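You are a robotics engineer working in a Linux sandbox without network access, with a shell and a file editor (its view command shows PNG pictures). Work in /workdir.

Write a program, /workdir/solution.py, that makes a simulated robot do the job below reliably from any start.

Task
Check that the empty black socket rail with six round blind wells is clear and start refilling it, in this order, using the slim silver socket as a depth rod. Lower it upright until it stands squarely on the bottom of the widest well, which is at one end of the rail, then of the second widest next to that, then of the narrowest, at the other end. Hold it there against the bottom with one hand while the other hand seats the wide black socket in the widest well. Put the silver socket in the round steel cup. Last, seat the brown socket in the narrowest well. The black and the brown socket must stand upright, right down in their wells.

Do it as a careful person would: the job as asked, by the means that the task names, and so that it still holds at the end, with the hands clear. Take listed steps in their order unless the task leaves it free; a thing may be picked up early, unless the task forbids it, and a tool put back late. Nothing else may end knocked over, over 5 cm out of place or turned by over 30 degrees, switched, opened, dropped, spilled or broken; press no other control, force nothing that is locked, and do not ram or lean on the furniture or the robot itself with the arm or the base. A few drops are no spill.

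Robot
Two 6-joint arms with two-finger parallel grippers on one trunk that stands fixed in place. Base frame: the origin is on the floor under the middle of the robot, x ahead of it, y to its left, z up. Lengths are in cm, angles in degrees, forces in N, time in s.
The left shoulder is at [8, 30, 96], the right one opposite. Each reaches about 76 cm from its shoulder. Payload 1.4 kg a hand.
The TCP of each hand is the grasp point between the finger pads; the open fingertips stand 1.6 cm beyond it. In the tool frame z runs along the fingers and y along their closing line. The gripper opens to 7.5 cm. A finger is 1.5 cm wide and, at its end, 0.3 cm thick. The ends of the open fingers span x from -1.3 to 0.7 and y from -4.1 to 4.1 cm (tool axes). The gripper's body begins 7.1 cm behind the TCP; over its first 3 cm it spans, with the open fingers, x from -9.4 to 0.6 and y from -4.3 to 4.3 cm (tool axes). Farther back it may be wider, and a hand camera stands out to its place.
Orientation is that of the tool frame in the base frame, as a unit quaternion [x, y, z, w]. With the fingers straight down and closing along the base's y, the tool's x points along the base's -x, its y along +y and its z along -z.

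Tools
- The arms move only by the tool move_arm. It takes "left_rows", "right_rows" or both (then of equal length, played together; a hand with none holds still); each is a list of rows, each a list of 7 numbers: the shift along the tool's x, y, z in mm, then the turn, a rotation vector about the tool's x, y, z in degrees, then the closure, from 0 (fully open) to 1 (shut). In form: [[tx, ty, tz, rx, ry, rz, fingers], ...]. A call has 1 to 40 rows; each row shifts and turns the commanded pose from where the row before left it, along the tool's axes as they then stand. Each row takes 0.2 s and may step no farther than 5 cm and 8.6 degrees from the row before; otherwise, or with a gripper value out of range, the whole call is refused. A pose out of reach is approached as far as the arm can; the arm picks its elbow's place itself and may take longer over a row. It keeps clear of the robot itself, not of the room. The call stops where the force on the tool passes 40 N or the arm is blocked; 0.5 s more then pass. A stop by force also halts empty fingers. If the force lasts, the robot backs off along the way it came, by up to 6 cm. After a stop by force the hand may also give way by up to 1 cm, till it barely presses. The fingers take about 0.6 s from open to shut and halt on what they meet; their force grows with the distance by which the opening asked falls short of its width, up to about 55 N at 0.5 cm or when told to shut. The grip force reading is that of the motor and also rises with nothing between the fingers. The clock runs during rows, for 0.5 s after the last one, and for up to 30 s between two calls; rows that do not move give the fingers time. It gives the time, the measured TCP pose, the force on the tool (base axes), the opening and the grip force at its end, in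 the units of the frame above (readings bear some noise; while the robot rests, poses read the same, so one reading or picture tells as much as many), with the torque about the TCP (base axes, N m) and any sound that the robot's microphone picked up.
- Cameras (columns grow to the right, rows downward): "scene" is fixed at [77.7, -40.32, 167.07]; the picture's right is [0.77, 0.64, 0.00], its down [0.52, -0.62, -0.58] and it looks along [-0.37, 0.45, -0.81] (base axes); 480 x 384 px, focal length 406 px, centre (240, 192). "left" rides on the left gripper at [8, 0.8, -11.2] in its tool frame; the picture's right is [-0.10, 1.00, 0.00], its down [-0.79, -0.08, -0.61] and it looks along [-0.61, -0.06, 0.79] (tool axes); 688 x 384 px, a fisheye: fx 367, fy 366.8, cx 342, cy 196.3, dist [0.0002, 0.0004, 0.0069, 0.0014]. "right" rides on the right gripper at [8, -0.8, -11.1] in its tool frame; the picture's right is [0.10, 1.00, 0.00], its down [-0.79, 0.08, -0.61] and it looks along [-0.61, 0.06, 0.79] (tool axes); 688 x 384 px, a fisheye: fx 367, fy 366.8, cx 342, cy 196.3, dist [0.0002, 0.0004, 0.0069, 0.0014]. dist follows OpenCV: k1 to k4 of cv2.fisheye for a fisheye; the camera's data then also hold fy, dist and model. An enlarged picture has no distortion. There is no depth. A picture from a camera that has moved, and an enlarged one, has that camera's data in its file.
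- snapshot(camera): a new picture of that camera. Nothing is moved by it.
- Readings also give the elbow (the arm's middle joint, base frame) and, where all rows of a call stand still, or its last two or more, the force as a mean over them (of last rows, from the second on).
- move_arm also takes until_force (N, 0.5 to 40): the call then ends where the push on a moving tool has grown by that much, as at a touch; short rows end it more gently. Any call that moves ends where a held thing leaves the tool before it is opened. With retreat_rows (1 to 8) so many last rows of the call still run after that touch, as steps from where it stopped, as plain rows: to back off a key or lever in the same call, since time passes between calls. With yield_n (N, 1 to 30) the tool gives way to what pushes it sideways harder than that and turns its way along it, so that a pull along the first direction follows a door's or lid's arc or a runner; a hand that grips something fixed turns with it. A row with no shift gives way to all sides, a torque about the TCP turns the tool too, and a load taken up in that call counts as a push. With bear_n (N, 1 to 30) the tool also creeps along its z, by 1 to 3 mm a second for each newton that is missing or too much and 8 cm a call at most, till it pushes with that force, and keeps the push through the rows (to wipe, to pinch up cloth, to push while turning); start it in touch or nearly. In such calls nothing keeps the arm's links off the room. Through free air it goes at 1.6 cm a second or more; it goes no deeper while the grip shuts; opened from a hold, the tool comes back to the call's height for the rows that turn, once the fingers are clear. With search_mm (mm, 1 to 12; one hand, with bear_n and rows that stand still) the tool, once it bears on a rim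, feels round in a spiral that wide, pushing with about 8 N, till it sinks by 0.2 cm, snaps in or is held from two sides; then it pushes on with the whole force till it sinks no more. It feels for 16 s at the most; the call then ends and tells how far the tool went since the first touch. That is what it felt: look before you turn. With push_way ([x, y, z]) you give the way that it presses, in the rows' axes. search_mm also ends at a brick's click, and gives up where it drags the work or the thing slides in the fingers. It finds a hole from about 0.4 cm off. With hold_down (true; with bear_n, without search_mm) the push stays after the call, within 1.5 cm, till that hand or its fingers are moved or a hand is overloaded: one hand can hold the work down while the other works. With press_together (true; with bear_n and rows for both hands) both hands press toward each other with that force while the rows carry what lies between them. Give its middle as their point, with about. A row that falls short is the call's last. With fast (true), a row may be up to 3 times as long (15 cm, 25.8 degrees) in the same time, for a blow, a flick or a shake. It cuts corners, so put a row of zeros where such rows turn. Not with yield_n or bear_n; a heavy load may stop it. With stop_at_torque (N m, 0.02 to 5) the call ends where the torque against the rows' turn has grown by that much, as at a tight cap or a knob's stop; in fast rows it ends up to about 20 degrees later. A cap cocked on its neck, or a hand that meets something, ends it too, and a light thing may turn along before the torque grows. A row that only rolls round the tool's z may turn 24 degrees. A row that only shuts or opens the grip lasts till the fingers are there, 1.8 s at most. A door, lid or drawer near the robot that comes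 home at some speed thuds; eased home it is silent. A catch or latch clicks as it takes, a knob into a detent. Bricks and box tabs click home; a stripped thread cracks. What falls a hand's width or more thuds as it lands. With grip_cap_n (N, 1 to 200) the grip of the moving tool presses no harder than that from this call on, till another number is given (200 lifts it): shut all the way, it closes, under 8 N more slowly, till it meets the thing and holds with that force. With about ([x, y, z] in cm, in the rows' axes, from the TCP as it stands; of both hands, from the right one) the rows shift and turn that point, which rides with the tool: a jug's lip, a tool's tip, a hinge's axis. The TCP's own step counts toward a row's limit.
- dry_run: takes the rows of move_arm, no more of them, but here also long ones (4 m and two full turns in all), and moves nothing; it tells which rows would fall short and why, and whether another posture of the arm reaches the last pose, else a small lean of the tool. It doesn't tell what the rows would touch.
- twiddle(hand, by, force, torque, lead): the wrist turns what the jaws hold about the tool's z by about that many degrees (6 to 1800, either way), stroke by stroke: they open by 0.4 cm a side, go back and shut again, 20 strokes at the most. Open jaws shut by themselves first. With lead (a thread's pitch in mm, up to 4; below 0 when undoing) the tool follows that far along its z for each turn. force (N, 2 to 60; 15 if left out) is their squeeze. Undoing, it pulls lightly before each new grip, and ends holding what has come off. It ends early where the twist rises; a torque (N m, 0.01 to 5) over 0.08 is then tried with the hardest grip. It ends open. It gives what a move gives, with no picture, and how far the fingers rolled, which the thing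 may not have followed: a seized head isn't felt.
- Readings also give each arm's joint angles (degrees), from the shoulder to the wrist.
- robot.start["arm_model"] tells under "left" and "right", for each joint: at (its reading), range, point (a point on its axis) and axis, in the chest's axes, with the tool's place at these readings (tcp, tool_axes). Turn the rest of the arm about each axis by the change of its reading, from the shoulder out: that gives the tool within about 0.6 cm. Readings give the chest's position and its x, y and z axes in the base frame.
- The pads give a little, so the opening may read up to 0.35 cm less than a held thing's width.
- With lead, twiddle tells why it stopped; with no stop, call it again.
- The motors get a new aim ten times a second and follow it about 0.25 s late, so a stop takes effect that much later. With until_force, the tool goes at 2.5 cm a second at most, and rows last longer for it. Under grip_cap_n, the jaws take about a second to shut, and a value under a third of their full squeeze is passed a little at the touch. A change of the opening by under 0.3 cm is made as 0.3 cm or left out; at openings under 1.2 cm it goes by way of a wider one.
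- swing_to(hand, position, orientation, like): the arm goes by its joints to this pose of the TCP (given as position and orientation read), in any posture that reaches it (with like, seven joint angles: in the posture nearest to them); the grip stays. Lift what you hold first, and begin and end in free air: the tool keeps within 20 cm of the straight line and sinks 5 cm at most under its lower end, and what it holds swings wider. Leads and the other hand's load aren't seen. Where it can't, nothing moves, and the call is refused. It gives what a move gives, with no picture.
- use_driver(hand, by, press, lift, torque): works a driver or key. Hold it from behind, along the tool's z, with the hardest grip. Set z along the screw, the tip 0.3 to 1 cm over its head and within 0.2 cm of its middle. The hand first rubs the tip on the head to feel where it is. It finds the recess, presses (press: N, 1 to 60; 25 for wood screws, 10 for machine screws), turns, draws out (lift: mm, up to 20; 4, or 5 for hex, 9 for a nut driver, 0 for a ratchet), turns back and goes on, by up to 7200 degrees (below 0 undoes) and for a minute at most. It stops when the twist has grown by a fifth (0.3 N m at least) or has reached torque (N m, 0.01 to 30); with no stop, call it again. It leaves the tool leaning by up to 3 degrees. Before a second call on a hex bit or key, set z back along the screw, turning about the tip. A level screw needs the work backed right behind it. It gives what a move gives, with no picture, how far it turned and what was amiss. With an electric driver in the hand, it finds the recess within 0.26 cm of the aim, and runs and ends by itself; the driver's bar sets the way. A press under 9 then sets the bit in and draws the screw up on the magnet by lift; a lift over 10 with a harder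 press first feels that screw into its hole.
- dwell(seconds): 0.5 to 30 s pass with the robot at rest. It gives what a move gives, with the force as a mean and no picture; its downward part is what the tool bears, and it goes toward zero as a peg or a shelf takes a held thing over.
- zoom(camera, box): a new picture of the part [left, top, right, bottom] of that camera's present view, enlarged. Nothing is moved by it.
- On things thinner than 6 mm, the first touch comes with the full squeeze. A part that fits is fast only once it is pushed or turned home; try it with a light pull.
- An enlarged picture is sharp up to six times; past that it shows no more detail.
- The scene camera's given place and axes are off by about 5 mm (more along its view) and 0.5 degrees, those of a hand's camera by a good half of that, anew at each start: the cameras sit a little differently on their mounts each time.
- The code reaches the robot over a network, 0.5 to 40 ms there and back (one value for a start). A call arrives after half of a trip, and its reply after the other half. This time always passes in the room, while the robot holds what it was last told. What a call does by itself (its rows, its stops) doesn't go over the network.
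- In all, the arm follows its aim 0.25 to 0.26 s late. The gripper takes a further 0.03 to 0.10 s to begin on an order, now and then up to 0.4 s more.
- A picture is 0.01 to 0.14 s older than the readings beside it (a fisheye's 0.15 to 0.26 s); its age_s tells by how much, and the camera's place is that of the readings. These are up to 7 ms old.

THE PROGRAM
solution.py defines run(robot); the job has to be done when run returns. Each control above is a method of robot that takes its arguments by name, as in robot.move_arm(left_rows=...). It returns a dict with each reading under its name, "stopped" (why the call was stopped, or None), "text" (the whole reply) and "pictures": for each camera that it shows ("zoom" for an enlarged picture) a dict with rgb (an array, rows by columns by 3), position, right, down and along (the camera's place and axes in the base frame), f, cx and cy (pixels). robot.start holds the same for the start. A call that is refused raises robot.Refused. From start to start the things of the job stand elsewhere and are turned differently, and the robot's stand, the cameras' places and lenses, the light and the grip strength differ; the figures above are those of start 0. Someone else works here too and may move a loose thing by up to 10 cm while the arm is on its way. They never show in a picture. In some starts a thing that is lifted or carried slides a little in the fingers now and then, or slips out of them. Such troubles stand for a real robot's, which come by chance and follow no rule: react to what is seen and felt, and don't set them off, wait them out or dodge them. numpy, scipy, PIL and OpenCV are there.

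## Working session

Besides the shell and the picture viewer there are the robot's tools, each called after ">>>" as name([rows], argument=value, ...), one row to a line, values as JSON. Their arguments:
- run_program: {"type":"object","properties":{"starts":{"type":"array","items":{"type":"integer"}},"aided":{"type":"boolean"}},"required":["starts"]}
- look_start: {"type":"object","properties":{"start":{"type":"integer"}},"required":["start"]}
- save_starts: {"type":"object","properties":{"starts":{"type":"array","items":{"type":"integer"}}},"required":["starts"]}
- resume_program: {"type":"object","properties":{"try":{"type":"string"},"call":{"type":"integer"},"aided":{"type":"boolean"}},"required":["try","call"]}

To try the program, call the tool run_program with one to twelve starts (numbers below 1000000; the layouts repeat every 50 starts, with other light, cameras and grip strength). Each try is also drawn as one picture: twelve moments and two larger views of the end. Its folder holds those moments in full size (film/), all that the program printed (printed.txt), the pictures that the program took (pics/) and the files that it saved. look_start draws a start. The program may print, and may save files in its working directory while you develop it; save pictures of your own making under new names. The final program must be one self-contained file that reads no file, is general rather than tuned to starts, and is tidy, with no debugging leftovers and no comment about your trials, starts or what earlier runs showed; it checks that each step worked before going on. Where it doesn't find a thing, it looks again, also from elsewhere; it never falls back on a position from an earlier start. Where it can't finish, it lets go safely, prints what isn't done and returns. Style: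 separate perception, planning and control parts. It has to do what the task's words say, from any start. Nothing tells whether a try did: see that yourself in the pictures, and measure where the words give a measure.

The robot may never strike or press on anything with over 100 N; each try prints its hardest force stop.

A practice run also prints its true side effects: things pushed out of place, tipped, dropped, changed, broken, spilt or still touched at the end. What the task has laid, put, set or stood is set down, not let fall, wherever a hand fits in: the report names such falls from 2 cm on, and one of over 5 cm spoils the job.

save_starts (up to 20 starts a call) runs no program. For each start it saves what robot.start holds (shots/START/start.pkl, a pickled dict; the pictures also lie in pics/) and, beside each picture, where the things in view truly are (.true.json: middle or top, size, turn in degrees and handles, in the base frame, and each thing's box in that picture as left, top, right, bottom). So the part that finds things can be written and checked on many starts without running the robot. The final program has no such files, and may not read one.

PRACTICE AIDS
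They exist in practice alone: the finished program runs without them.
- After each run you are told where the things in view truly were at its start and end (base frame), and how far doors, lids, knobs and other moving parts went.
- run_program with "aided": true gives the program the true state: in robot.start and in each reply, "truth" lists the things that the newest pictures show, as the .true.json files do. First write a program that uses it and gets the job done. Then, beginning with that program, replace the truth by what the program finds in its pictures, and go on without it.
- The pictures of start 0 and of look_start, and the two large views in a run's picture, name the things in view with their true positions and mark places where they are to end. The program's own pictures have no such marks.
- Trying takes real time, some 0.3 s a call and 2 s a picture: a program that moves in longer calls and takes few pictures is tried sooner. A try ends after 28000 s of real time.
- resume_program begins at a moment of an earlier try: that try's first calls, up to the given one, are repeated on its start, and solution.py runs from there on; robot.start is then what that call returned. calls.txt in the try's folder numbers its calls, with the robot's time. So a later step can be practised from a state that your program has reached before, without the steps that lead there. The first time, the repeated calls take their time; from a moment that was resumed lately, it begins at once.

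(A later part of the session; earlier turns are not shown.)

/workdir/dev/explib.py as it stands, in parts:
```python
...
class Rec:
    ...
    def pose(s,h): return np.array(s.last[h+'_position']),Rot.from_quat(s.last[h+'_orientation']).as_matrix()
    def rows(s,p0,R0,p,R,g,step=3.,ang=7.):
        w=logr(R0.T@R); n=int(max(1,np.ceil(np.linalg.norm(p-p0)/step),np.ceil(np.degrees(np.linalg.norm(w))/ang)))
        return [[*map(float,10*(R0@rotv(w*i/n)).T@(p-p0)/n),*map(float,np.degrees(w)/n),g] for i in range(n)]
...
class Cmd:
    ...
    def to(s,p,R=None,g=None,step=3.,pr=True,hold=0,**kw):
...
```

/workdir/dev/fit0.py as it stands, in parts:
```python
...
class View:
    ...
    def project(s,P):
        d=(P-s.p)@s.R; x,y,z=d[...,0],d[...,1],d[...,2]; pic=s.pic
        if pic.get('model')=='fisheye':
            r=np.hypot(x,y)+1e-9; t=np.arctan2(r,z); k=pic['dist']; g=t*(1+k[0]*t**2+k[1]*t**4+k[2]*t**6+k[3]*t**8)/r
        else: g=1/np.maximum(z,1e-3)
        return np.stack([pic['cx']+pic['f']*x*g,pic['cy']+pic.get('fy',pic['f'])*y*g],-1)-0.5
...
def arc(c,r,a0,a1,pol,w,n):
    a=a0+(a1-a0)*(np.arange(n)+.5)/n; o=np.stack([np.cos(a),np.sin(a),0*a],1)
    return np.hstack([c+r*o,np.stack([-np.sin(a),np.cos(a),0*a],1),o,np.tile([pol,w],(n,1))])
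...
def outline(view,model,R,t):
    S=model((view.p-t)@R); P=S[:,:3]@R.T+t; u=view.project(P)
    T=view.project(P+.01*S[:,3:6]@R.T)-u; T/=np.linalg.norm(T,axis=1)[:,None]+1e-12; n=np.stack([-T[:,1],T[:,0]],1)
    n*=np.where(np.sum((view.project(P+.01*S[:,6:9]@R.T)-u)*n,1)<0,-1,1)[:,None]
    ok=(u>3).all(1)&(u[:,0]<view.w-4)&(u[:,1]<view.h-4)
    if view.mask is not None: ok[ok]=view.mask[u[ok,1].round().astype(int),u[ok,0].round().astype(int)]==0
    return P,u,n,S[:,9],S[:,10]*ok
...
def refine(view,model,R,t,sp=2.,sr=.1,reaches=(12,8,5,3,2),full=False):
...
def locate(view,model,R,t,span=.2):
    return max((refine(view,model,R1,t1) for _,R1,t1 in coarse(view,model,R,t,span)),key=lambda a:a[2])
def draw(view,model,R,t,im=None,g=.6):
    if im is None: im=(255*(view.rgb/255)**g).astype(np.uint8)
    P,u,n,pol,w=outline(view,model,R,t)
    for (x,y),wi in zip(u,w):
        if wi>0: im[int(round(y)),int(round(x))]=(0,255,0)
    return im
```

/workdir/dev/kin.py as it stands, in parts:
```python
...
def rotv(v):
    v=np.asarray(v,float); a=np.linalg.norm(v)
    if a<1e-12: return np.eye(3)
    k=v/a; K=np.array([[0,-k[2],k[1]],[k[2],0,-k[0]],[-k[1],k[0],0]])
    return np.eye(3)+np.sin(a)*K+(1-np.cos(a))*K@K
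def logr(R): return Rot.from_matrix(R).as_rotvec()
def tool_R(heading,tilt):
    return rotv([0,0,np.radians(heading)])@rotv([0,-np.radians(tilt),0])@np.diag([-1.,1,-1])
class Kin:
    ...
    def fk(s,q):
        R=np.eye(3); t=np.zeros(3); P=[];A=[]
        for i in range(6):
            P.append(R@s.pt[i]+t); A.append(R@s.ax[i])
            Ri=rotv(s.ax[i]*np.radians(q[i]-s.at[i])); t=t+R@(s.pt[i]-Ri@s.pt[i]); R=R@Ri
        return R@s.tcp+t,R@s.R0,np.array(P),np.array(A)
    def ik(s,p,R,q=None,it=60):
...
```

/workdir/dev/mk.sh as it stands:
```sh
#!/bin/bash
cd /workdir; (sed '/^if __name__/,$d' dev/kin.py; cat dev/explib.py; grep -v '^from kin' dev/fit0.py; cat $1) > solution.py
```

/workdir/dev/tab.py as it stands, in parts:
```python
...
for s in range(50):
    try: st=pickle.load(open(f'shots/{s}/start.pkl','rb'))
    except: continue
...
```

```bash
cd /workdir; cat > dev/v2.py <<'E'
import sys,glob; sys.path.insert(0,'dev')
from kin import *; from explib import *
d=sorted(glob.glob('runs/*start2'))[-1]
L=pickle.load(open(d+'/log.pkl','rb')); M=pickle.load(open(d+'/meta.pkl','rb'))
G=lambda i,g:(255*(L[i][2]['pictures']['zoom']['rgb']/255.)**g).astype(np.uint8)[::-1,::-1]
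z=[cv2.resize(G(m[0],.5),(500,500),interpolation=cv2.INTER_AREA) for m in M if m[1]=='socket rail']; print(len(z))
z=[z[i] for i in (0,3,4,6,9,10)]
cv2.imwrite('dev/a.png',np.vstack([np.hstack(z[:3]),np.hstack(z[3:6])])[...,::-1])
s=[cv2.resize(G(m[0],.7),(380,380),interpolation=cv2.INTER_AREA) for m in M if m[1]!='socket rail' and m[2]!='scene']; s+=[s[0]*0]*(12-len(s))
cv2.imwrite('dev/b.png',np.vstack([np.hstack(s[i:i+4]) for i in (0,4,8)])[...,::-1])
E
python3 dev/v2.py
```

```text
12
```

View /workdir/dev/a.png

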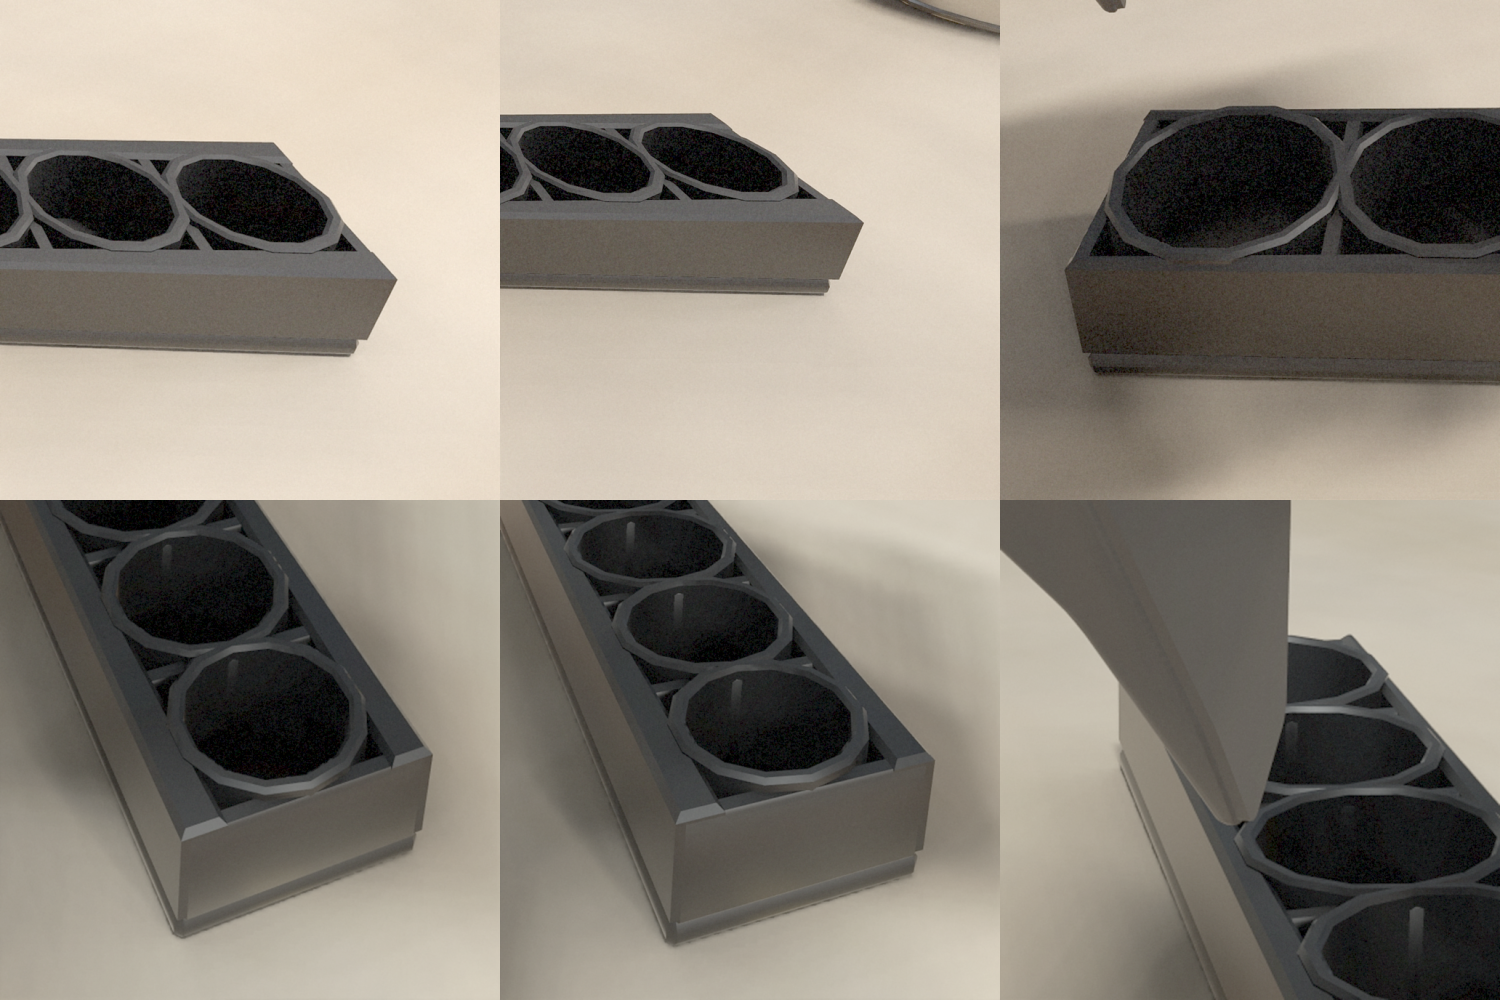

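View /workdir/dev/b.png

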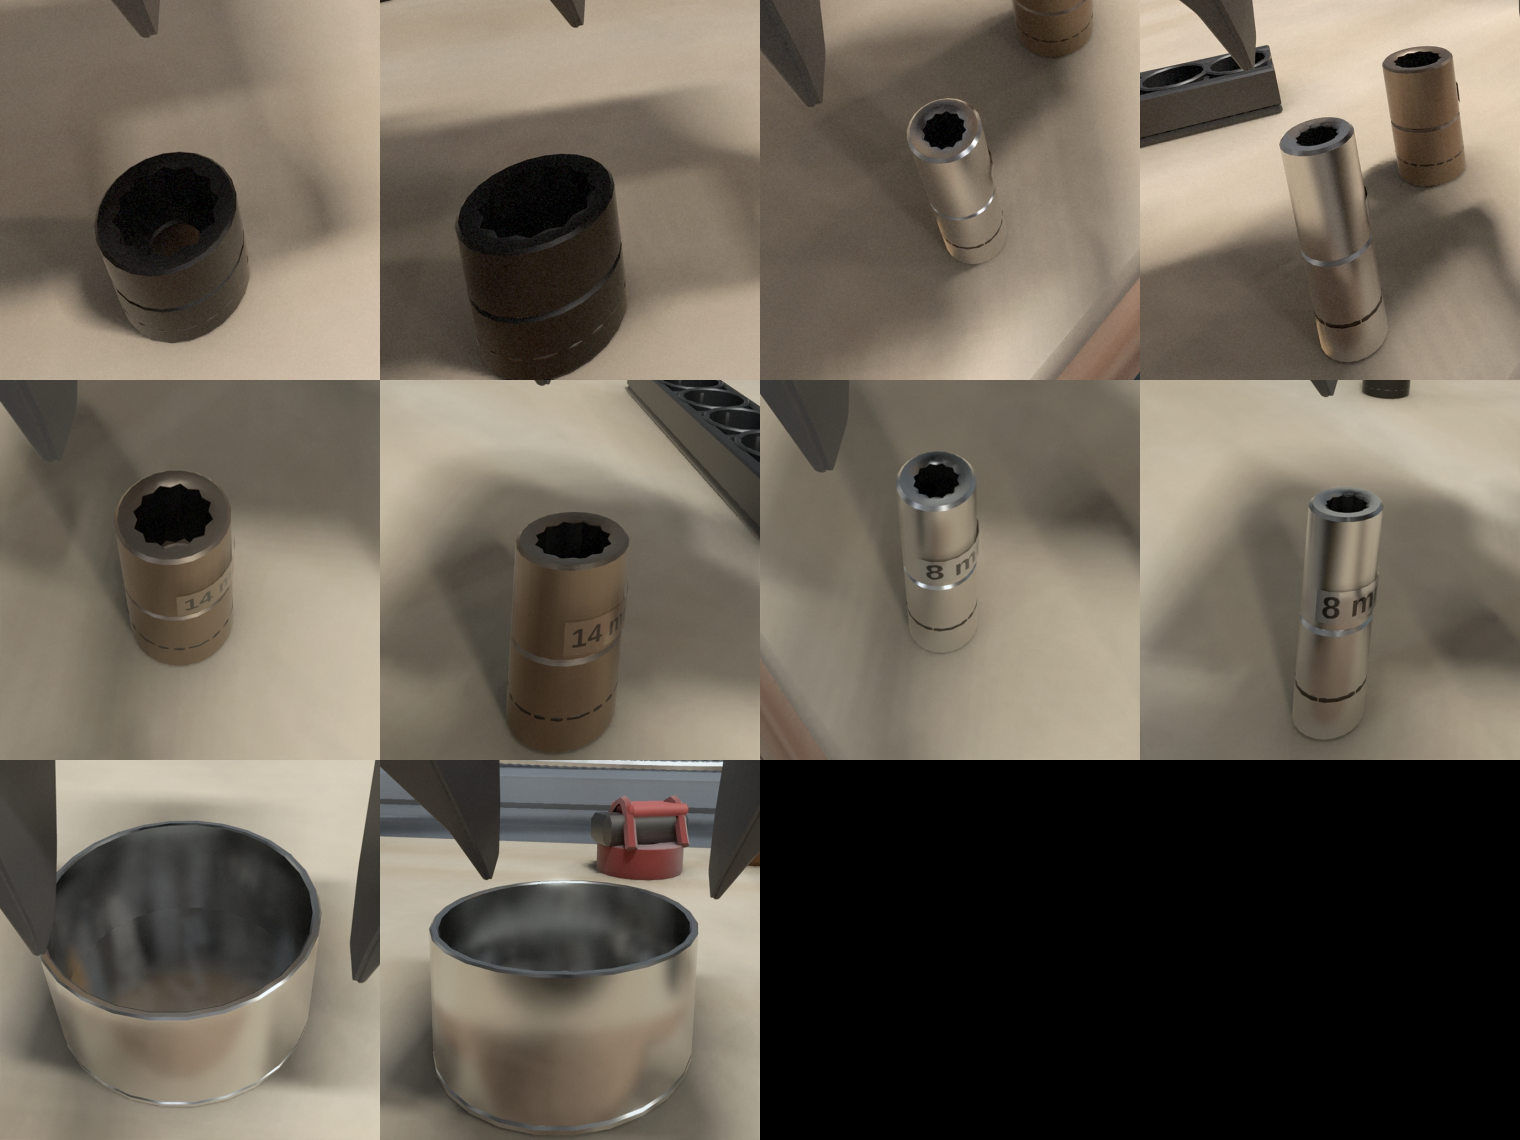

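```bash
cd /workdir; cat >> dev/fit0.py <<'E'
def seg(a,b,out,pol,w,n):
    a,b=np.array(a,float),np.array(b,float); t=(np.arange(n)[:,None]+.5)/n
    return np.hstack([a+(b-a)*t,np.tile(np.r_[(b-a)/np.linalg.norm(b-a),out,pol,w],(n,1))])
RG=dict(L=10.05,W=2.05,Lb=9.95,Wb=1.95,Z0=0.,Hs=2.15,He=2.1,s0=7.98,s1=4.39,s2=1.0,s3=-2.3,s4=-5.45,s5=-8.42,r0=1.75,r1=1.6,r2=1.5,r3=1.45,r4=1.38,r5=1.3)
def rail(eye,g=RG):
    S=[]; c=np.array([(1,1),(-1,1),(-1,-1),(1,-1)]); N=np.array([(0,1,0),(-1,0,0),(0,-1,0),(1,0,0)],float)
    B=c*[g['L'],g['W']]; F=c*[g['Lb'],g['Wb']]
    front=[np.dot(N[i],eye-np.r_[c[i]*[10.05,2.05],0])>0 for i in range(4)]
    for i in range(4):
        j=(i+1)%4; n=N[i]; k,H=(60,g['Hs']) if i%2==0 else (12,g['He'])
        if front[i]: S.append(seg((*F[i],g['Z0']),(*F[j],g['Z0']),n+(0,0,-1),1,.7,k)); S.append(seg((*B[i],H),(*B[j],H),n,0,.4,k))
        else: S.append(seg((*B[i],H),(*B[j],H),n+(0,0,1),1,1 if i%2==0 else .3,k))
        if front[i]!=front[i-1]: S.append(seg((*B[i],.45),(*B[i],2.05),n+N[i-1],1,1,10))
    for i in range(6): S.append(arc(np.array([g[f's{i}'],0,2.2]),g[f'r{i}'],0,2*np.pi,1,.6,32))
    return np.vstack(S)
SG={'deep socket':dict(r=.72,r2=.70,rt=.68,zt=4.97,rh=.42,zh=4.95,zm=2.25,zg=.9,wg=.04,zb=.03,rb=.68,pol=0),
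    'wrench socket':dict(r=1.1,r2=1.07,rt=1.05,zt=3.97,rh=.74,zh=3.92,zm=1.8,zg=.7,wg=.04,zb=.03,rb=1.05,pol=1),
    'impact socket':dict(r=1.5,r2=1.47,rt=1.45,zt=2.97,rh=1.12,zh=2.9,zm=1.35,zg=.55,wg=.04,zb=.03,rb=1.45,pol=1)}
def ring(z,r,a0,a1,pol,w,n,out=None):
    S=arc(np.array([0,0,z]),r,a0,a1,pol,w,n)
    if out is not None: S[:,6:9]=out
    return S
def socket(eye,g):
    a=np.arctan2(eye[1],eye[0]); S=[]; pol=g['pol']; up=np.array([0,0,1.])
    for r,z0,z1,n in ((g['r'],g['zm']+.1,g['zt']-.1,16),(g['r2'],.1,g['zm']-.1,14)):
        b=np.arccos(min(1,r/np.hypot(*eye[:2])))
        for s in (-1,1):
            o=np.array([np.cos(a+s*b),np.sin(a+s*b),0]); S.append(seg(o*r+z0*up,o*r+z1*up,o,pol,1,n))
    S.append(ring(g['zt'],g['rt'],a+1.9,a+2*np.pi-1.9,pol,1,18,up))
    S.append(ring(g['zb'],g['rb'],a-1.25,a+1.25,pol,1,18,-up))
    S.append(ring(g['zh'],g['rh'],a,a+2*np.pi,1,.4,24))
    S.append(ring(g['zg']+g['wg'],g['r2'],a-1.2,a+1.2,1,.5,16,up)); S.append(ring(g['zg']-g['wg'],g['r2'],a-1.2,a+1.2,1,.5,16,-up))
    S.append(ring(g['zm'],g['r'],a-1.2,a+1.2,0,.3,16,up))
    return np.vstack(S)
CG=dict(r=5.,ri=4.8,rw=4.95,zt=4.97,zi=4.97,zb=.05,rb=5.)
def cup(eye,g=CG):
    a=np.arctan2(eye[1],eye[0]); up=np.array([0,0,1.]); b=np.arccos(min(1,5/np.hypot(*eye[:2])))
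    S=[ring(g['zt'],g['r'],a+1.7,a+2*np.pi-1.7,1,1,50),ring(g['zi'],g['ri'],a-1.5,a+1.5,1,1,50),ring(g['zb'],g['rb'],a-b+.1,a+b-.1,0,.5,40,-up)]
    for s in (-1,1):
        o=np.array([np.cos(a+s*b),np.sin(a+s*b),0]); S.append(seg(o*g['rw']+.4*up,o*g['rw']+4.7*up,o,0,.7,16))
    return np.vstack(S)
E
cat > dev/cal.py <<'E'
import sys,glob; sys.path.insert(0,'dev')
from kin import *; from explib import *; from fit0 import *
np.set_printoptions(suppress=True,precision=2,linewidth=150)
def calib(items,fn,g,keys,prior,its=5,upright=False):
    g=dict(g); g0=dict(g)
    for it in range(its):
        Hs=np.diag([prior.get(k,.15)**-2 for k in keys]); bs=-Hs@np.array([g[k]-g0[k] for k in keys]); m=lambda e:fn(e,g); scs=[]
        for I in items:
            v=I[0]; k=max(1,v.f/np.linalg.norm(I[2]-v.p)/50)
            I[1],I[2],sc=refine(v,m,I[1],I[2],reaches=(int(5*k),int(3*k),3)); scs.append(sc)
            if sc<.4: continue
            ok,J,off,ww=refine(v,m,I[1],I[2],reaches=(4 if it<3 else 3,),full=True)
            P,u,n,pol,w=outline(v,m,I[1],I[2])
            Jg=np.array([np.sum((outline(v,lambda e:fn(e,{**g,k:g[k]+1e-4}),I[1],I[2])[1]-u)*n,1)[ok]/1e-4 for k in keys]).T
            A=J.T@(J*ww[:,None])+np.diag([.1]*3+[10]*3); B=J.T@(Jg*ww[:,None]); X=np.linalg.solve(A,B)
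            Hs+=Jg.T@(Jg*ww[:,None])-B.T@X; bs+=Jg.T@(ww*off)-X.T@(J.T@(ww*off))
        d=np.linalg.solve(Hs,bs)
        for k,x in zip(keys,d): g[k]+=1.5*x
    print({k:round(float(x),3) for k,x in g.items()},np.mean(scs).round(3),np.array(scs)); return g
def load(names):
    out={n:[] for n in names}
    for d in ['runs/008_start2','runs/008_start5']:
        L=pickle.load(open(d+'/log.pkl','rb')); M=pickle.load(open(d+'/meta.pkl','rb')); T={t['name']:t for t in L[0][2]['truth']}
        for i,n,h,Q,t in M:
            if n in names:
                c=np.array(T[n]['centre']); c[2]=86; R=rotv([0,0,np.radians(60)]); out[n].append([View(L[i][2]['pictures']['zoom']),Q@R,Q@c+t,h,Q@c+t,Q@R])
    return out
if __name__=='__main__':
    D=load(['socket rail','deep socket','wrench socket','impact socket','steel parts cup'])
    I=D['socket rail']
    for x in I: x[1],x[2],s=refine(x[0],rail,x[1],x[2],.3,.02,(20,12,8,5,3))
    I+=[[f[3],f[4],f[5],f[1]] for f in pickle.load(open('dev/F.pkl','rb')) if f[2]=='zoom']
    G={'socket rail':calib(I,rail,RG,list(RG),dict(L=.001),its=8)}
    for n,fn,g,pr in [(n,socket,SG[n],dict(zt=.001,zb=.001)) for n in SG]+[('steel parts cup',cup,CG,dict(r=.001,zb=.001))]:
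        m=lambda e:fn(e,g)
        for x in D[n]: x[1],x[2],s=locate(x[0],m,x[1],x[2],.1 if x[3]!='scene' else .02)
        G[n]=calib([x for x in D[n] if x[3]!='scene'],fn,g,[k for k in g if k!='pol'],pr,its=8)
    pickle.dump((D,G),open('dev/G.pkl','wb'))
    ims=[]
    for n in list(SG)+['steel parts cup']:
        for x in [x for x in D[n] if x[3]!='scene'][1::2][:3]:
            m=lambda e:(cup if 'cup' in n else socket)(e,G[n]); im=draw(x[0],m,x[1],x[2],g=.7); u=outline(x[0],m,x[1],x[2])[1]; c=(u.min(0)+u.max(0))/2; w=int((u.max(0)-u.min(0)).max()/2+10)
            ims.append(cv2.resize(cv2.getRectSubPix(im,(2*w,2*w),tuple(c.round()+.5)),(480,480),interpolation=cv2.INTER_CUBIC)[::-1,::-1])
    cv2.imwrite('dev/a.png',np.vstack([np.hstack(ims[:3]),np.hstack([ims[3],ims[5],ims[7]])])[...,::-1])
E
time python3 dev/cal.py
```

```text
{'L': 10.05, 'W': 2.021, 'Lb': 9.935, 'Wb': 1.932, 'Z0': -0.053, 'Hs': 2.064, 'He': 2.045, 's0': 8.0, 's1': 4.358, 's2': 0.913, 's3': -2.407, 's4': -5.534, 's5': -8.471, 'r0': 1.709, 'r1': 1.584, 'r2': 1.521, 'r3': 1.459, 'r4': 1.338, 'r5': 1.276} 0.864 [0.17 0.18 1.1  1.05 0.52 1.1  0.89 0.77 1.12 1.03 0.8  1.09 0.21 0.21 0.64 0.86 0.74 1.11 0.3  0.06 0.24 1.04 0.81 1.07 1.2  1.07 1.05 1.18 1.07
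 1.28 0.92 0.99 1.23 1.15 1.31 0.94 0.72 1.27 1.21]
{'r': 0.728, 'r2': 0.73, 'rt': 0.715, 'zt': 4.97, 'rh': 0.408, 'zh': 4.979, 'zm': 2.284, 'zg': 0.89, 'wg': 0.045, 'zb': 0.03, 'rb': 0.736, 'pol': 0.0} 0.693 [0.84 0.6  0.73 0.78 0.61 0.64 0.66 0.69]
{'r': 1.108, 'r2': 1.095, 'rt': 1.053, 'zt': 3.97, 'rh': 0.735, 'zh': 3.924, 'zm': 1.799, 'zg': 0.769, 'wg': 0.047, 'zb': 0.03, 'rb': 1.09, 'pol': 1.0} 0.69 [0.71 0.66 0.68 0.72]
{'r': 1.534, 'r2': 1.524, 'rt': 1.473, 'zt': 2.97, 'rh': 1.126, 'zh': 2.924, 'zm': 1.339, 'zg': 0.538, 'wg': 0.046, 'zb': 0.03, 'rb': 1.501, 'pol': 1.0} 0.749 [0.67 0.81 0.73 0.78]
{'r': 5.0, 'ri': 4.834, 'rw': 4.958, 'zt': 4.921, 'zi': 4.943, 'zb': 0.05, 'rb': 5.056} 0.783 [0.69 0.95 0.76 0.74]
real	0m9.808s
user	0m8.552s
sys	0m1.430s
```

View /workdir/dev/a.png

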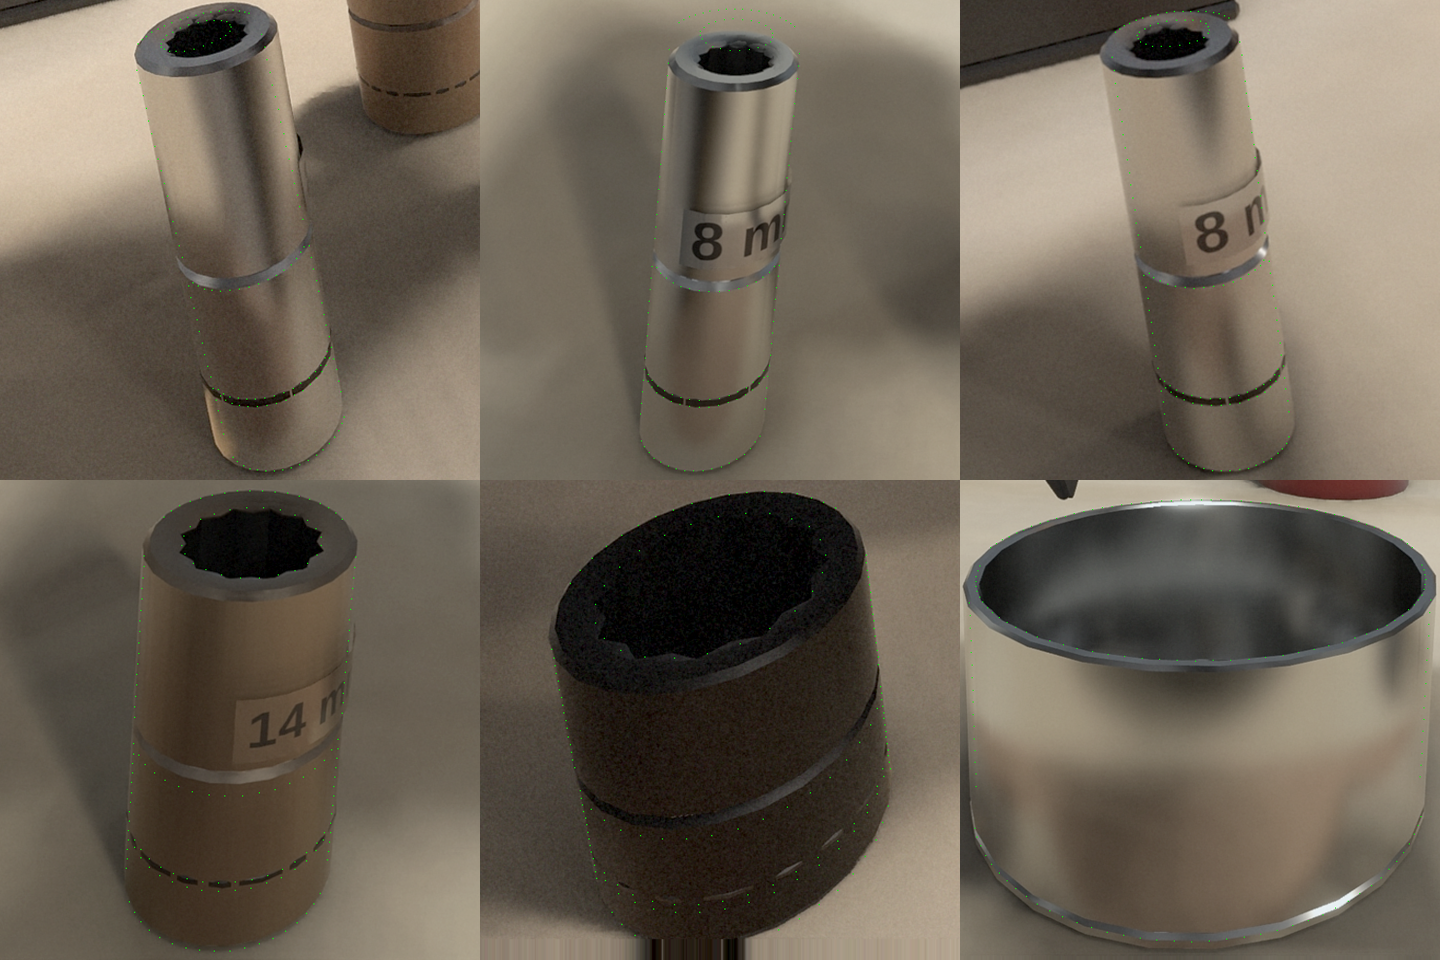

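```bash
cd /workdir; cat > dev/v5.py <<'E'
import sys,glob; sys.path.insert(0,'dev')
from kin import *; from explib import *; from fit0 import *
np.set_printoptions(suppress=True,precision=2,linewidth=150)
F=pickle.load(open('dev/F.pkl','rb')); D,G=pickle.load(open('dev/G.pkl','rb')); m=lambda e:rail(e,G['socket rail'])
Rr=rotv([0,0,np.radians(60)])
for s in (0,1,2):
    st=pickle.load(open(f'runs/006_start{s}/log.pkl','rb'))[0][2]; T={t['name']:t for t in st['truth']}; c=np.array(T['socket rail']['centre'])-(0,0,1.1)
    for h in ('left','right'):
        K=Kin(st,h); rows=[]
        for (s1,cam,n,v,R,t,sc,last) in F:
            if s1!=s or cam!=h: continue
            R,t,sc=refine(v,m,R,t,reaches=(8,5,3,3,2,2))
            p=np.array(last[h+'_position']); Rt=Rot.from_quat(last[h+'_orientation']).as_matrix(); Q=Rr@R.T; pt=c+Q@(p-t)
            q=np.array(last[h+'_joint angles'])[[0,1,3,4,5,6]]; pf,Rf,P,A=K.fk(q)
            J=np.vstack([np.cross(A,pf-P).T,A.T]); e=np.r_[pt-p,logr(Q)]
            rows.append((J,e,Rt,q))
            if s<2 and (s,h)!=(0,'right'): print(s,h[0],n[0],f'{sc:.2f}',q.round(),'dp',pt-p,'rot',np.degrees(Rt.T@logr(Q)).round(1),'fk',(p-pf).round(1))
        W=np.r_[1,1,1,20,20,20]
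        A=np.vstack([W[:,None]*np.hstack([J*np.pi/180,np.block([[Rt,0*Rt],[0*Rt,Rt*np.pi/180]])]) for J,e,Rt,q in rows]); b=np.concatenate([W*e for J,e,Rt,q in rows])
        reg=np.diag([1/2]*6+[1/.3]*3+[1/1]*3)*.15
        x=np.linalg.lstsq(np.vstack([A,reg]),np.r_[b,np.zeros(12)],rcond=None)[0]; r=(b-A@x).reshape(-1,6)/W; r[:,3:]*=57.3
        print('  fit',s,h,x,'rms',r.std(0))
E
python3 dev/v5.py
```

```text
0 l s 0.93 [30. 40. 51. 87. 90.  0.] dp [-0.04  0.41 -1.14] rot [ 0.6 -0.7 -0.6] fk [0. 0. 0.]
0 l s 0.86 [30. 46. 36. 87. 90.  0.] dp [-0.21  0.39 -0.94] rot [ 0.4 -0.4 -0.7] fk [-0.  0.  0.]
0 l s 1.03 [30. 49. 37. 74. 93.  9.] dp [ 0.09  0.41 -0.54] rot [ 0.9  1.  -0.2] fk [-0. -0. -0.]
0 l z 1.06 [30. 49. 37. 74. 93.  9.] dp [ 0.17  0.22 -0.43] rot [ 0.4  2.  -0.3] fk [-0. -0. -0.]
0 l s 1.14 [29. 52. 33. 65. 85. -9.] dp [-0.04  0.13 -0.56] rot [ 1.1  1.2 -0.1] fk [-0. -0. -0.]
0 l s 1.17 [30. 54. 35. 51. 90. -0.] dp [ 0.25  0.33 -0.68] rot [ 1.   1.7 -0.2] fk [ 0. -0.  0.]
0 l s 1.12 [30. 54. 45. 32. 90. -0.] dp [ 0.14  0.33 -1.06] rot [ 0.7  2.5 -0.2] fk [0.  0.1 0.1]
0 l z 1.05 [30. 54. 45. 32. 90. -0.] dp [ 0.13  0.29 -1.09] rot [ 0.7  3.1 -0.2] fk [0.  0.1 0.1]
0 l s 1.17 [30. 54. 37. 49. 90. -0.] dp [ 0.23  0.28 -0.73] rot [ 0.8  1.8 -0.2] fk [0. 0. 0.]
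0 l s 1.12 [ 34.  39.  68.  33. 110.  21.] dp [ 0.27  0.32 -0.74] rot [0.1 2.2 0.4] fk [0.  0.1 0. ]
0 l s 1.15 [30. 52. 33. 65. 85. -9.] dp [-0.04  0.13 -0.58] rot [ 1.   1.1 -0.1] fk [0.  0.1 0. ]
0 l s 0.84 [30. 48. 35. 87. 90. -0.] dp [-0.17  0.36 -0.95] rot [ 0.4 -0.3 -0.7] fk [0.  0.1 0. ]
  fit 0 left [-0.51 -0.14  1.04  0.14 -0.83 -0.13 -0.1   0.02  0.42  0.13  0.22  0.04] rms [0.11 0.09 0.24 0.45 1.09 0.27]
  fit 0 right [ 0.15  2.15 -2.61  4.03  2.7   3.08 -0.42 -0.11 -0.08 -1.46 -0.57  0.85] rms [0.14 0.26 0.17 0.49 1.32 0.35]
1 l s 0.82 [31. 41. 51. 84. 90.  0.] dp [ 0.26  1.22 -1.13] rot [ 1.   3.  -2.3] fk [ 0. -0.  0.]
1 l s 0.95 [31. 46. 36. 82. 90.  0.] dp [-0.61  0.99 -1.41] rot [-0.5  3.2 -3.5] fk [ 0.  0. -0.]
1 l s 0.86 [31. 50. 35. 75. 93.  9.] dp [-0.22  1.72 -1.37] rot [ 0.9  4.  -1.6] fk [-0.  0.  0.]
1 l z 0.92 [31. 50. 35. 75. 93.  9.] dp [-0.08  1.54 -0.9 ] rot [ 0.5  5.6 -1.7] fk [-0.  0.  0.]
1 l s 1.05 [31. 52. 32. 65. 85. -9.] dp [-0.27  1.38 -1.66] rot [ 2.2  3.7 -1.9] fk [ 0. -0.  0.]
1 l s 1.16 [31. 54. 36. 50. 90. -0.] dp [-0.06  1.53 -1.86] rot [ 1.5  5.3 -2. ] fk [-0.  -0.  -0.1]
1 l s 1.10 [31. 54. 44. 32. 90. -0.] dp [ 0.33  1.24 -2.07] rot [ 1.4  5.6 -1.9] fk [0.  0.  0.1]
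1 l z 0.91 [31. 54. 44. 32. 90. -0.] dp [ 0.22  1.2  -2.1 ] rot [ 0.9  4.7 -2.2] fk [0.  0.  0.1]
1 l s 1.16 [31. 54. 36. 50. 90.  0.] dp [ 0.09  1.48 -1.83] rot [ 1.4  5.  -2. ] fk [-0. -0. -0.]
1 l s 1.11 [ 36.  39.  69.  32. 110.  22.] dp [ 0.53  1.11 -1.37] rot [-0.6  4.  -0.8] fk [ 0. -0.  0.]
1 l s 1.00 [31. 53. 32. 65. 85. -9.] dp [-0.66  1.33 -2.36] rot [ 1.3  5.1 -2.9] fk [-0.  0.  0.]
1 l s 0.92 [31. 50. 32. 82. 89. -1.] dp [-0.12  1.26 -1.62] rot [ 0.7  2.4 -2.5] fk [-0. -0.  0.]
  fit 1 left [-0.99  2.44 -2.54  4.28  0.48  1.01 -0.06  0.09  0.33  1.93  0.2  -0.35] rms [0.26 0.17 0.3  0.42 1.06 0.63]
1 r s 1.01 [24. 40. 51. 87. 90.  0.] dp [-0.41 -0.17 -0.01] rot [-0.4 -0.5 -0.7] fk [ 0. -0.  0.]
1 r s 1.11 [24. 45. 38. 88. 90.  0.] dp [-0.43 -0.23  0.01] rot [-0.4 -0.2 -0.9] fk [-0.  0. -0.]
1 r s 1.14 [23. 46. 43. 73. 87. -9.] dp [-0.39 -0.25 -0.04] rot [-0.5 -0.1 -1.4] fk [0. 0. 0.]
1 r z 1.23 [23. 46. 43. 73. 87. -9.] dp [-0.22 -0.37  0.01] rot [-1.3  0.2 -1.2] fk [0. 0. 0.]
1 r s 1.12 [24. 48. 41. 63. 95.  9.] dp [-0.35 -0.46 -0.04] rot [-0.9  0.8 -1.2] fk [ 0. -0. -0.]
1 r s 1.17 [24. 50. 44. 47. 90.  0.] dp [-0.35 -0.36 -0.22] rot [-1.1  0.3 -1.8] fk [ 0.  0. -0.]
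1 r s 1.18 [24. 50. 52. 28. 90.  0.] dp [-0.25 -0.44 -0.04] rot [-1.1  0.5 -1.7] fk [ 0.1 -0.   0. ]
1 r z 1.15 [24. 50. 52. 28. 90.  0.] dp [-0.18 -0.52 -0.13] rot [-1.4  0.8 -1.3] fk [ 0.1 -0.   0. ]
1 r s 1.20 [24. 50. 45. 46. 90.  0.] dp [-0.34 -0.43 -0.28] rot [-1.2  0.4 -1.7] fk [0.  0.  0.1]
1 r s 1.19 [ 20.  37.  72.  31.  70. -21.] dp [-0.24 -0.47 -0.23] rot [-0.8 -0.1 -1.7] fk [-0. -0. -0.]
1 r s 1.12 [24. 48. 41. 62. 95. 10.] dp [-0.35 -0.48 -0.09] rot [-0.9  0.6 -1.3] fk [0. 0. 0.]
1 r s 1.06 [24. 48. 36. 88. 90.  1.] dp [-0.42 -0.07 -0.04] rot [-0.5 -0.3 -1.2] fk [0.  0.  0.1]
  fit 1 right [-0.38 -0.61  1.05 -0.2  -1.04 -1.34  0.21 -0.04 -0.02 -0.02  0.01 -0.31] rms [0.06 0.11 0.08 0.19 0.48 0.35]
  fit 2 left [-0.81  1.49 -1.05  1.86 -0.56 -1.01 -0.28 -0.08 -0.1  -1.12  0.31  0.31] rms [0.08 0.12 0.15 0.83 0.77 1.61]
  fit 2 right [ 0.92 -2.14  3.55 -2.62  0.88 -0.92 -0.15  0.37 -0.3   0.44 -1.77 -0.52] rms [0.15 0.22 0.29 0.37 0.81 0.45]
```

```bash
cd /workdir; cat > dev/v6.py <<'E'
import sys,glob; sys.path.insert(0,'dev')
from kin import *; from explib import *; from fit0 import *
# mean over starts of the open fingers' inner faces, rectified onto the planes y=+-3.75
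xs=np.arange(-6,3,.02); zs=np.arange(-8,2.5,.02); X,Z=np.meshgrid(xs,zs); out=[]
for sgn in (-1,1):
    acc=[]
    for s in range(40):
        st=pickle.load(open(f'shots/{s}/start.pkl','rb'))
        for h in ('left','right'):
            v=View(st['pictures'][h]); p=np.array(st[h+'_position']); R=Rot.from_quat(st[h+'_orientation']).as_matrix()
            u=v.project(np.dstack([X,0*X+sgn*3.75,Z])@R.T+p).astype(np.float32); acc.append(cv2.remap(v.rgb,u[...,0],u[...,1],cv2.INTER_LINEAR))
    for im in (np.median(acc,0),acc[10]):
        im=(255*(im/255)**.6).astype(np.uint8)
        for x in range(-6,3): cv2.putText(im,str(x),(int((x+6)/.02),12),0,.4,(255,255,0))
        for z in range(-8,3):
            cv2.putText(im,str(z),(2,int((z+8)/.02)),0,.4,(255,255,0))
            for x in range(-6,3): cv2.circle(im,(int((x+6)/.02),int((z+8)/.02)),1,(0,255,0),-1)
        out.append(im)
cv2.imwrite('dev/a.png',np.hstack(out)[...,::-1])
E
python3 dev/v6.py
```

```text
(no output)
```

View /workdir/dev/a.png

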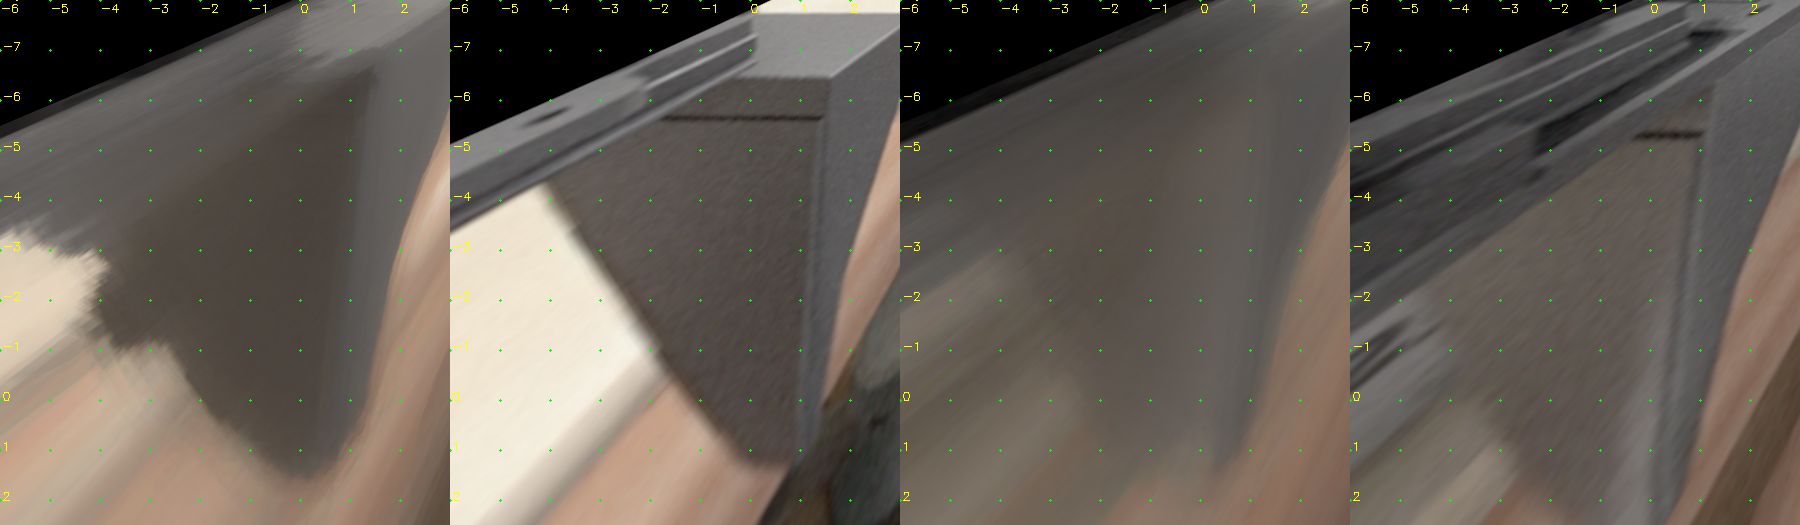

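```bash
cd /workdir; cat > dev/v7.py <<'E'
import sys,glob; sys.path.insert(0,'dev')
from kin import *; from explib import *
np.set_printoptions(suppress=True,precision=2,linewidth=170)
def track(f,h,n=99):
    L=pickle.load(open(f,'rb')); st=L[0][2]; K=Kin(st,h); pose=lambda o:(np.array(o[h+'_position']),Rot.from_quat(o[h+'_orientation']).as_matrix())
    p,R=pose(st); out=[]; qp=K.at
    for nm,k,o in L:
        if nm=='move_arm' and h+'_rows' in k and len(out)<n:
            for r in k[h+'_rows']: p=p+R@np.array(r[:3])/10; R=R@rotv(np.radians(r[3:6]))
            q=np.array(o[h+'_joint angles'])[[0,1,3,4,5,6]]; pm,Rm=pose(o); pf,Rf,P,A=K.fk(q); J=np.vstack([np.cross(A,pf-P).T,A.T])
            qm,_=K.ik(pm,Rm,q); qc,_=K.ik(p,R,q); tau=J[:3].T@o[h+'_ft_force']/100+J[3:].T@o[h+'_torque']
            out.append((q,q-qp,qc-qm,tau)); qp=q
    return out
o=track('runs/005_start0/log.pkl','right',41)
for q,dq,lag,tau in o[1:14]+o[31:]: print(dq.round(1),'lag',lag,'tau',tau)
lag=np.array([x[2] for x in o]); tau=np.array([x[3] for x in o])
print([np.polyfit(np.radians(lag[:,j]),tau[:,j],1).round(1) for j in range(6)])
for s in (0,1,2):
  for h in ('left','right'):
    o=track(f'runs/006_start{s}/log.pkl',h)[2:]; dq=np.array([x[1] for x in o]); lag=np.array([x[2] for x in o])
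    print(s,h,'fwd',np.array([np.median(lag[dq[:,j]>1,j]) if (dq[:,j]>1).any() else 0 for j in range(6)]),'back',np.array([np.median(lag[dq[:,j]<-1,j]) if (dq[:,j]<-1).any() else 0 for j in range(6)]))
E
python3 dev/v7.py
```

```text
[ 17.   28.4 -28.2 -35.7  -0.1   0.5] lag [ 0.24  0.45  0.35 -0.94  0.22 -0.2 ] tau [-0.04  0.39  0.43  0.27  0.02  0.01]
[ 0.1  0.4 -0.4 -0.2  0.   0. ] lag [ 0.05  0.55 -0.12 -0.31  0.08 -0.33] tau [ 0.04  0.72  1.77  1.36 -0.04  0.04]
[-0.1  0.4 -0.5  0.   0.  -0.1] lag [ 0.06  0.65 -0.35 -0.06  0.22 -0.24] tau [ 0.22  0.39  0.65  0.46 -0.07  0.1 ]
[ 0.   0.4 -0.4 -0.1  0.  -0.1] lag [ 0.04  0.73 -0.65  0.25  0.05 -0.33] tau [-0.58  0.89  2.    1.52  0.16  0.04]
[-0.1  0.5 -1.   0.2  0.  -0.1] lag [ 0.03  0.81 -0.58  0.47  0.14 -0.23] tau [-0.09  0.47  1.63  1.34  0.03  0.02]
[ 0.  -0.1  0.   0.   0.   0. ] lag [ 0.06  0.33  0.24  0.13  0.16 -0.21] tau [ 0.08 -0.26 -0.41 -0.28 -0.03  0.04]
[0.1 0.  0.7 0.  0.  0.1] lag [ 0.09 -0.22  0.35 -0.13  0.16 -0.19] tau [ 0.23 -0.56 -1.36 -1.04 -0.1   0.05]
[ 0.   0.   0.7 -0.2  0.   0. ] lag [ 0.14 -0.63  0.23 -0.23  0.19 -0.06] tau [ 0.1  -0.26 -1.27 -1.09 -0.02  0.05]
[ 0.1 -0.2  0.7 -0.1  0.   0. ] lag [ 0.15 -0.79  0.21 -0.3   0.22 -0.08] tau [-0.44 -0.58 -1.81 -1.45  0.15  0.01]
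[ 0.  -0.7  0.9 -0.3  0.   0. ] lag [ 0.24 -0.72  0.24 -0.37  0.28  0.01] tau [-0.47 -0.44 -1.77 -1.47  0.16 -0.04]
[ 0.  -0.3  0.6 -0.2  0.   0. ] lag [ 0.23 -0.84  0.37 -0.42  0.3   0.1 ] tau [-0.26 -0.61 -2.02 -1.62  0.07 -0.03]
[ 0.2 -0.1  0.   0.   0.1  0. ] lag [ 0.3  -0.56 -0.07 -0.11  0.32  0.17] tau [-0.33 -1.13 -2.48 -1.78  0.1  -0.11]
[0.3 0.  0.  0.  0.1 0.1] lag [ 0.26 -0.52 -0.07 -0.27  0.39  0.35] tau [-0.25 -0.49 -1.43 -1.12  0.07 -0.1 ]
[-0.5  5.6  0.3 -6.4 -0.4 -0.1] lag [-0.2   1.01 -0.89 -0.36  0.13 -0.49] tau [ 0.18  1.37  3.38  2.51 -0.04  0.07]
[ 0.   0.4 -0.2 -0.9  0.   0. ] lag [-0.26  0.94 -0.17 -0.28  0.01 -0.48] tau [ 0.45 -1.1  -0.87 -0.3  -0.1   0.02]
[ 0.   0.2  0.6 -1.   0.   0. ] lag [-0.21  0.92  0.1  -0.21 -0.05 -0.53] tau [ 0.61 -1.28 -0.9  -0.25 -0.2   0.09]
[-0.1  0.3  0.7 -0.9  0.  -0.1] lag [-0.12  0.92  0.03 -0.36  0.04 -0.47] tau [ 0.37 -0.91 -0.48 -0.02 -0.08  0.05]
[ 0.   0.3  0.6 -1.   0.   0. ] lag [-0.14  0.86  0.13 -0.29  0.01 -0.48] tau [ 0.06 -0.84 -0.57 -0.15  0.01  0.03]
[ 0.   0.2  0.6 -0.7  0.   0. ] lag [-0.12  1.03  0.23 -0.56  0.02 -0.46] tau [ 0.61 -1.81 -1.27 -0.34 -0.16  0.1 ]
[ 0.   0.   0.  -0.1 -0.1  0. ] lag [-0.12  1.31  0.85 -1.45  0.03 -0.46] tau [-0.06 -3.42 -3.12 -1.3   0.04  0.02]
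[ 0.   0.   0.2 -0.3  0.   0. ] lag [-0.07  1.71  1.23 -2.11  0.15 -0.45] tau [ 0.7  -4.12 -3.47 -1.29 -0.17  0.08]
[ 0.  -0.2  0.5 -0.6  0.   0. ] lag [-0.12  2.17  1.47 -2.68 -0.03 -0.54] tau [ 0.38 -4.47 -3.16 -0.89 -0.11  0.07]
[ 0.  -0.1  0.4 -0.4  0.   0. ] lag [-0.06  2.72  1.5  -2.98  0.23 -0.43] tau [ 0.23 -5.64 -4.   -1.16 -0.06  0.07]
[array([-66.1,   0.1]), array([-63.4,  -0.4]), array([-127.1,   -0.7]), array([22.2, -0.3]), array([12.4, -0. ]), array([-9.6, -0. ])]
0 left fwd [0.2  1.15 0.25 0.66 0.34 0.39] back [-0.3  -0.93 -1.26 -0.09 -0.22 -0.16]
0 right fwd [ 0.25  0.93 -0.05  1.55  0.29  0.21] back [-0.14 -0.33 -1.91 -0.17 -0.11 -0.25]
1 left fwd [0.23 0.4  0.42 1.95 0.41 0.42] back [-0.17 -0.82 -0.03 -0.08 -0.23 -0.32]
1 right fwd [ 0.06  4.53 -6.22  2.08  0.27  0.07] back [ 0.    0.65 -8.68  2.04 -0.24 -0.45]
2 left fwd [ 0.34  5.56 -9.57  3.42  0.41  0.27] back [  0.34   0.75 -11.56   2.83  -0.38  -0.29]
2 right fwd [ 0.47  2.79 -3.21  1.95  0.42  0.15] back [ 0.54  1.26 -5.05  1.47 -0.06 -0.34]
```

```bash
cd /workdir; cat > dev/e5.py <<'E'
def run(robot):
    np.set_printoptions(suppress=True,precision=2,linewidth=170)
    r=Rec(robot); out=[]
    for h,sg in (('right',1),('left',-1)):
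        a=Cmd(r,h); K=Kin(robot.start,h)
        a.to(a.p+(0,0,10),pr=False); a.to([35,-25*sg,100],tool_R(0,15),pr=False)
        for p,t in (([62,-10*sg,97],42),([48,-15*sg,97],18)):
            a.to(p,tool_R(19*sg,t),pr=False)
            def q(): return K.ik(*r.pose(h),np.array(r.last[h+'_joint angles'])[[0,1,3,4,5,6]])[0]
            qc,_=K.ik(a.p,a.R,q()); q0=qc.copy()
            for amp in (np.array([1,1,1,1,1,1.]),np.array([1,1,-1,1,-1,1.])):
                for k in [1,2,3,4,5,6,5,4,3,2,1,0,-1,-2,-3,-4,-3,-2,-1,0]:
                    qc=q0+k*amp*np.array([.15,.4,.4,.4,.2,.2]); a.to(*K.fk(qc)[:2],pr=False); out.append((h,t,qc-q0,q()-q0))
        a.to([35,-25*sg,100],tool_R(0,15),pr=False)
    pickle.dump(out,open('out.pkl','wb'))
E
dev/mk.sh dev/e5.py
```

```text
(no output)
```

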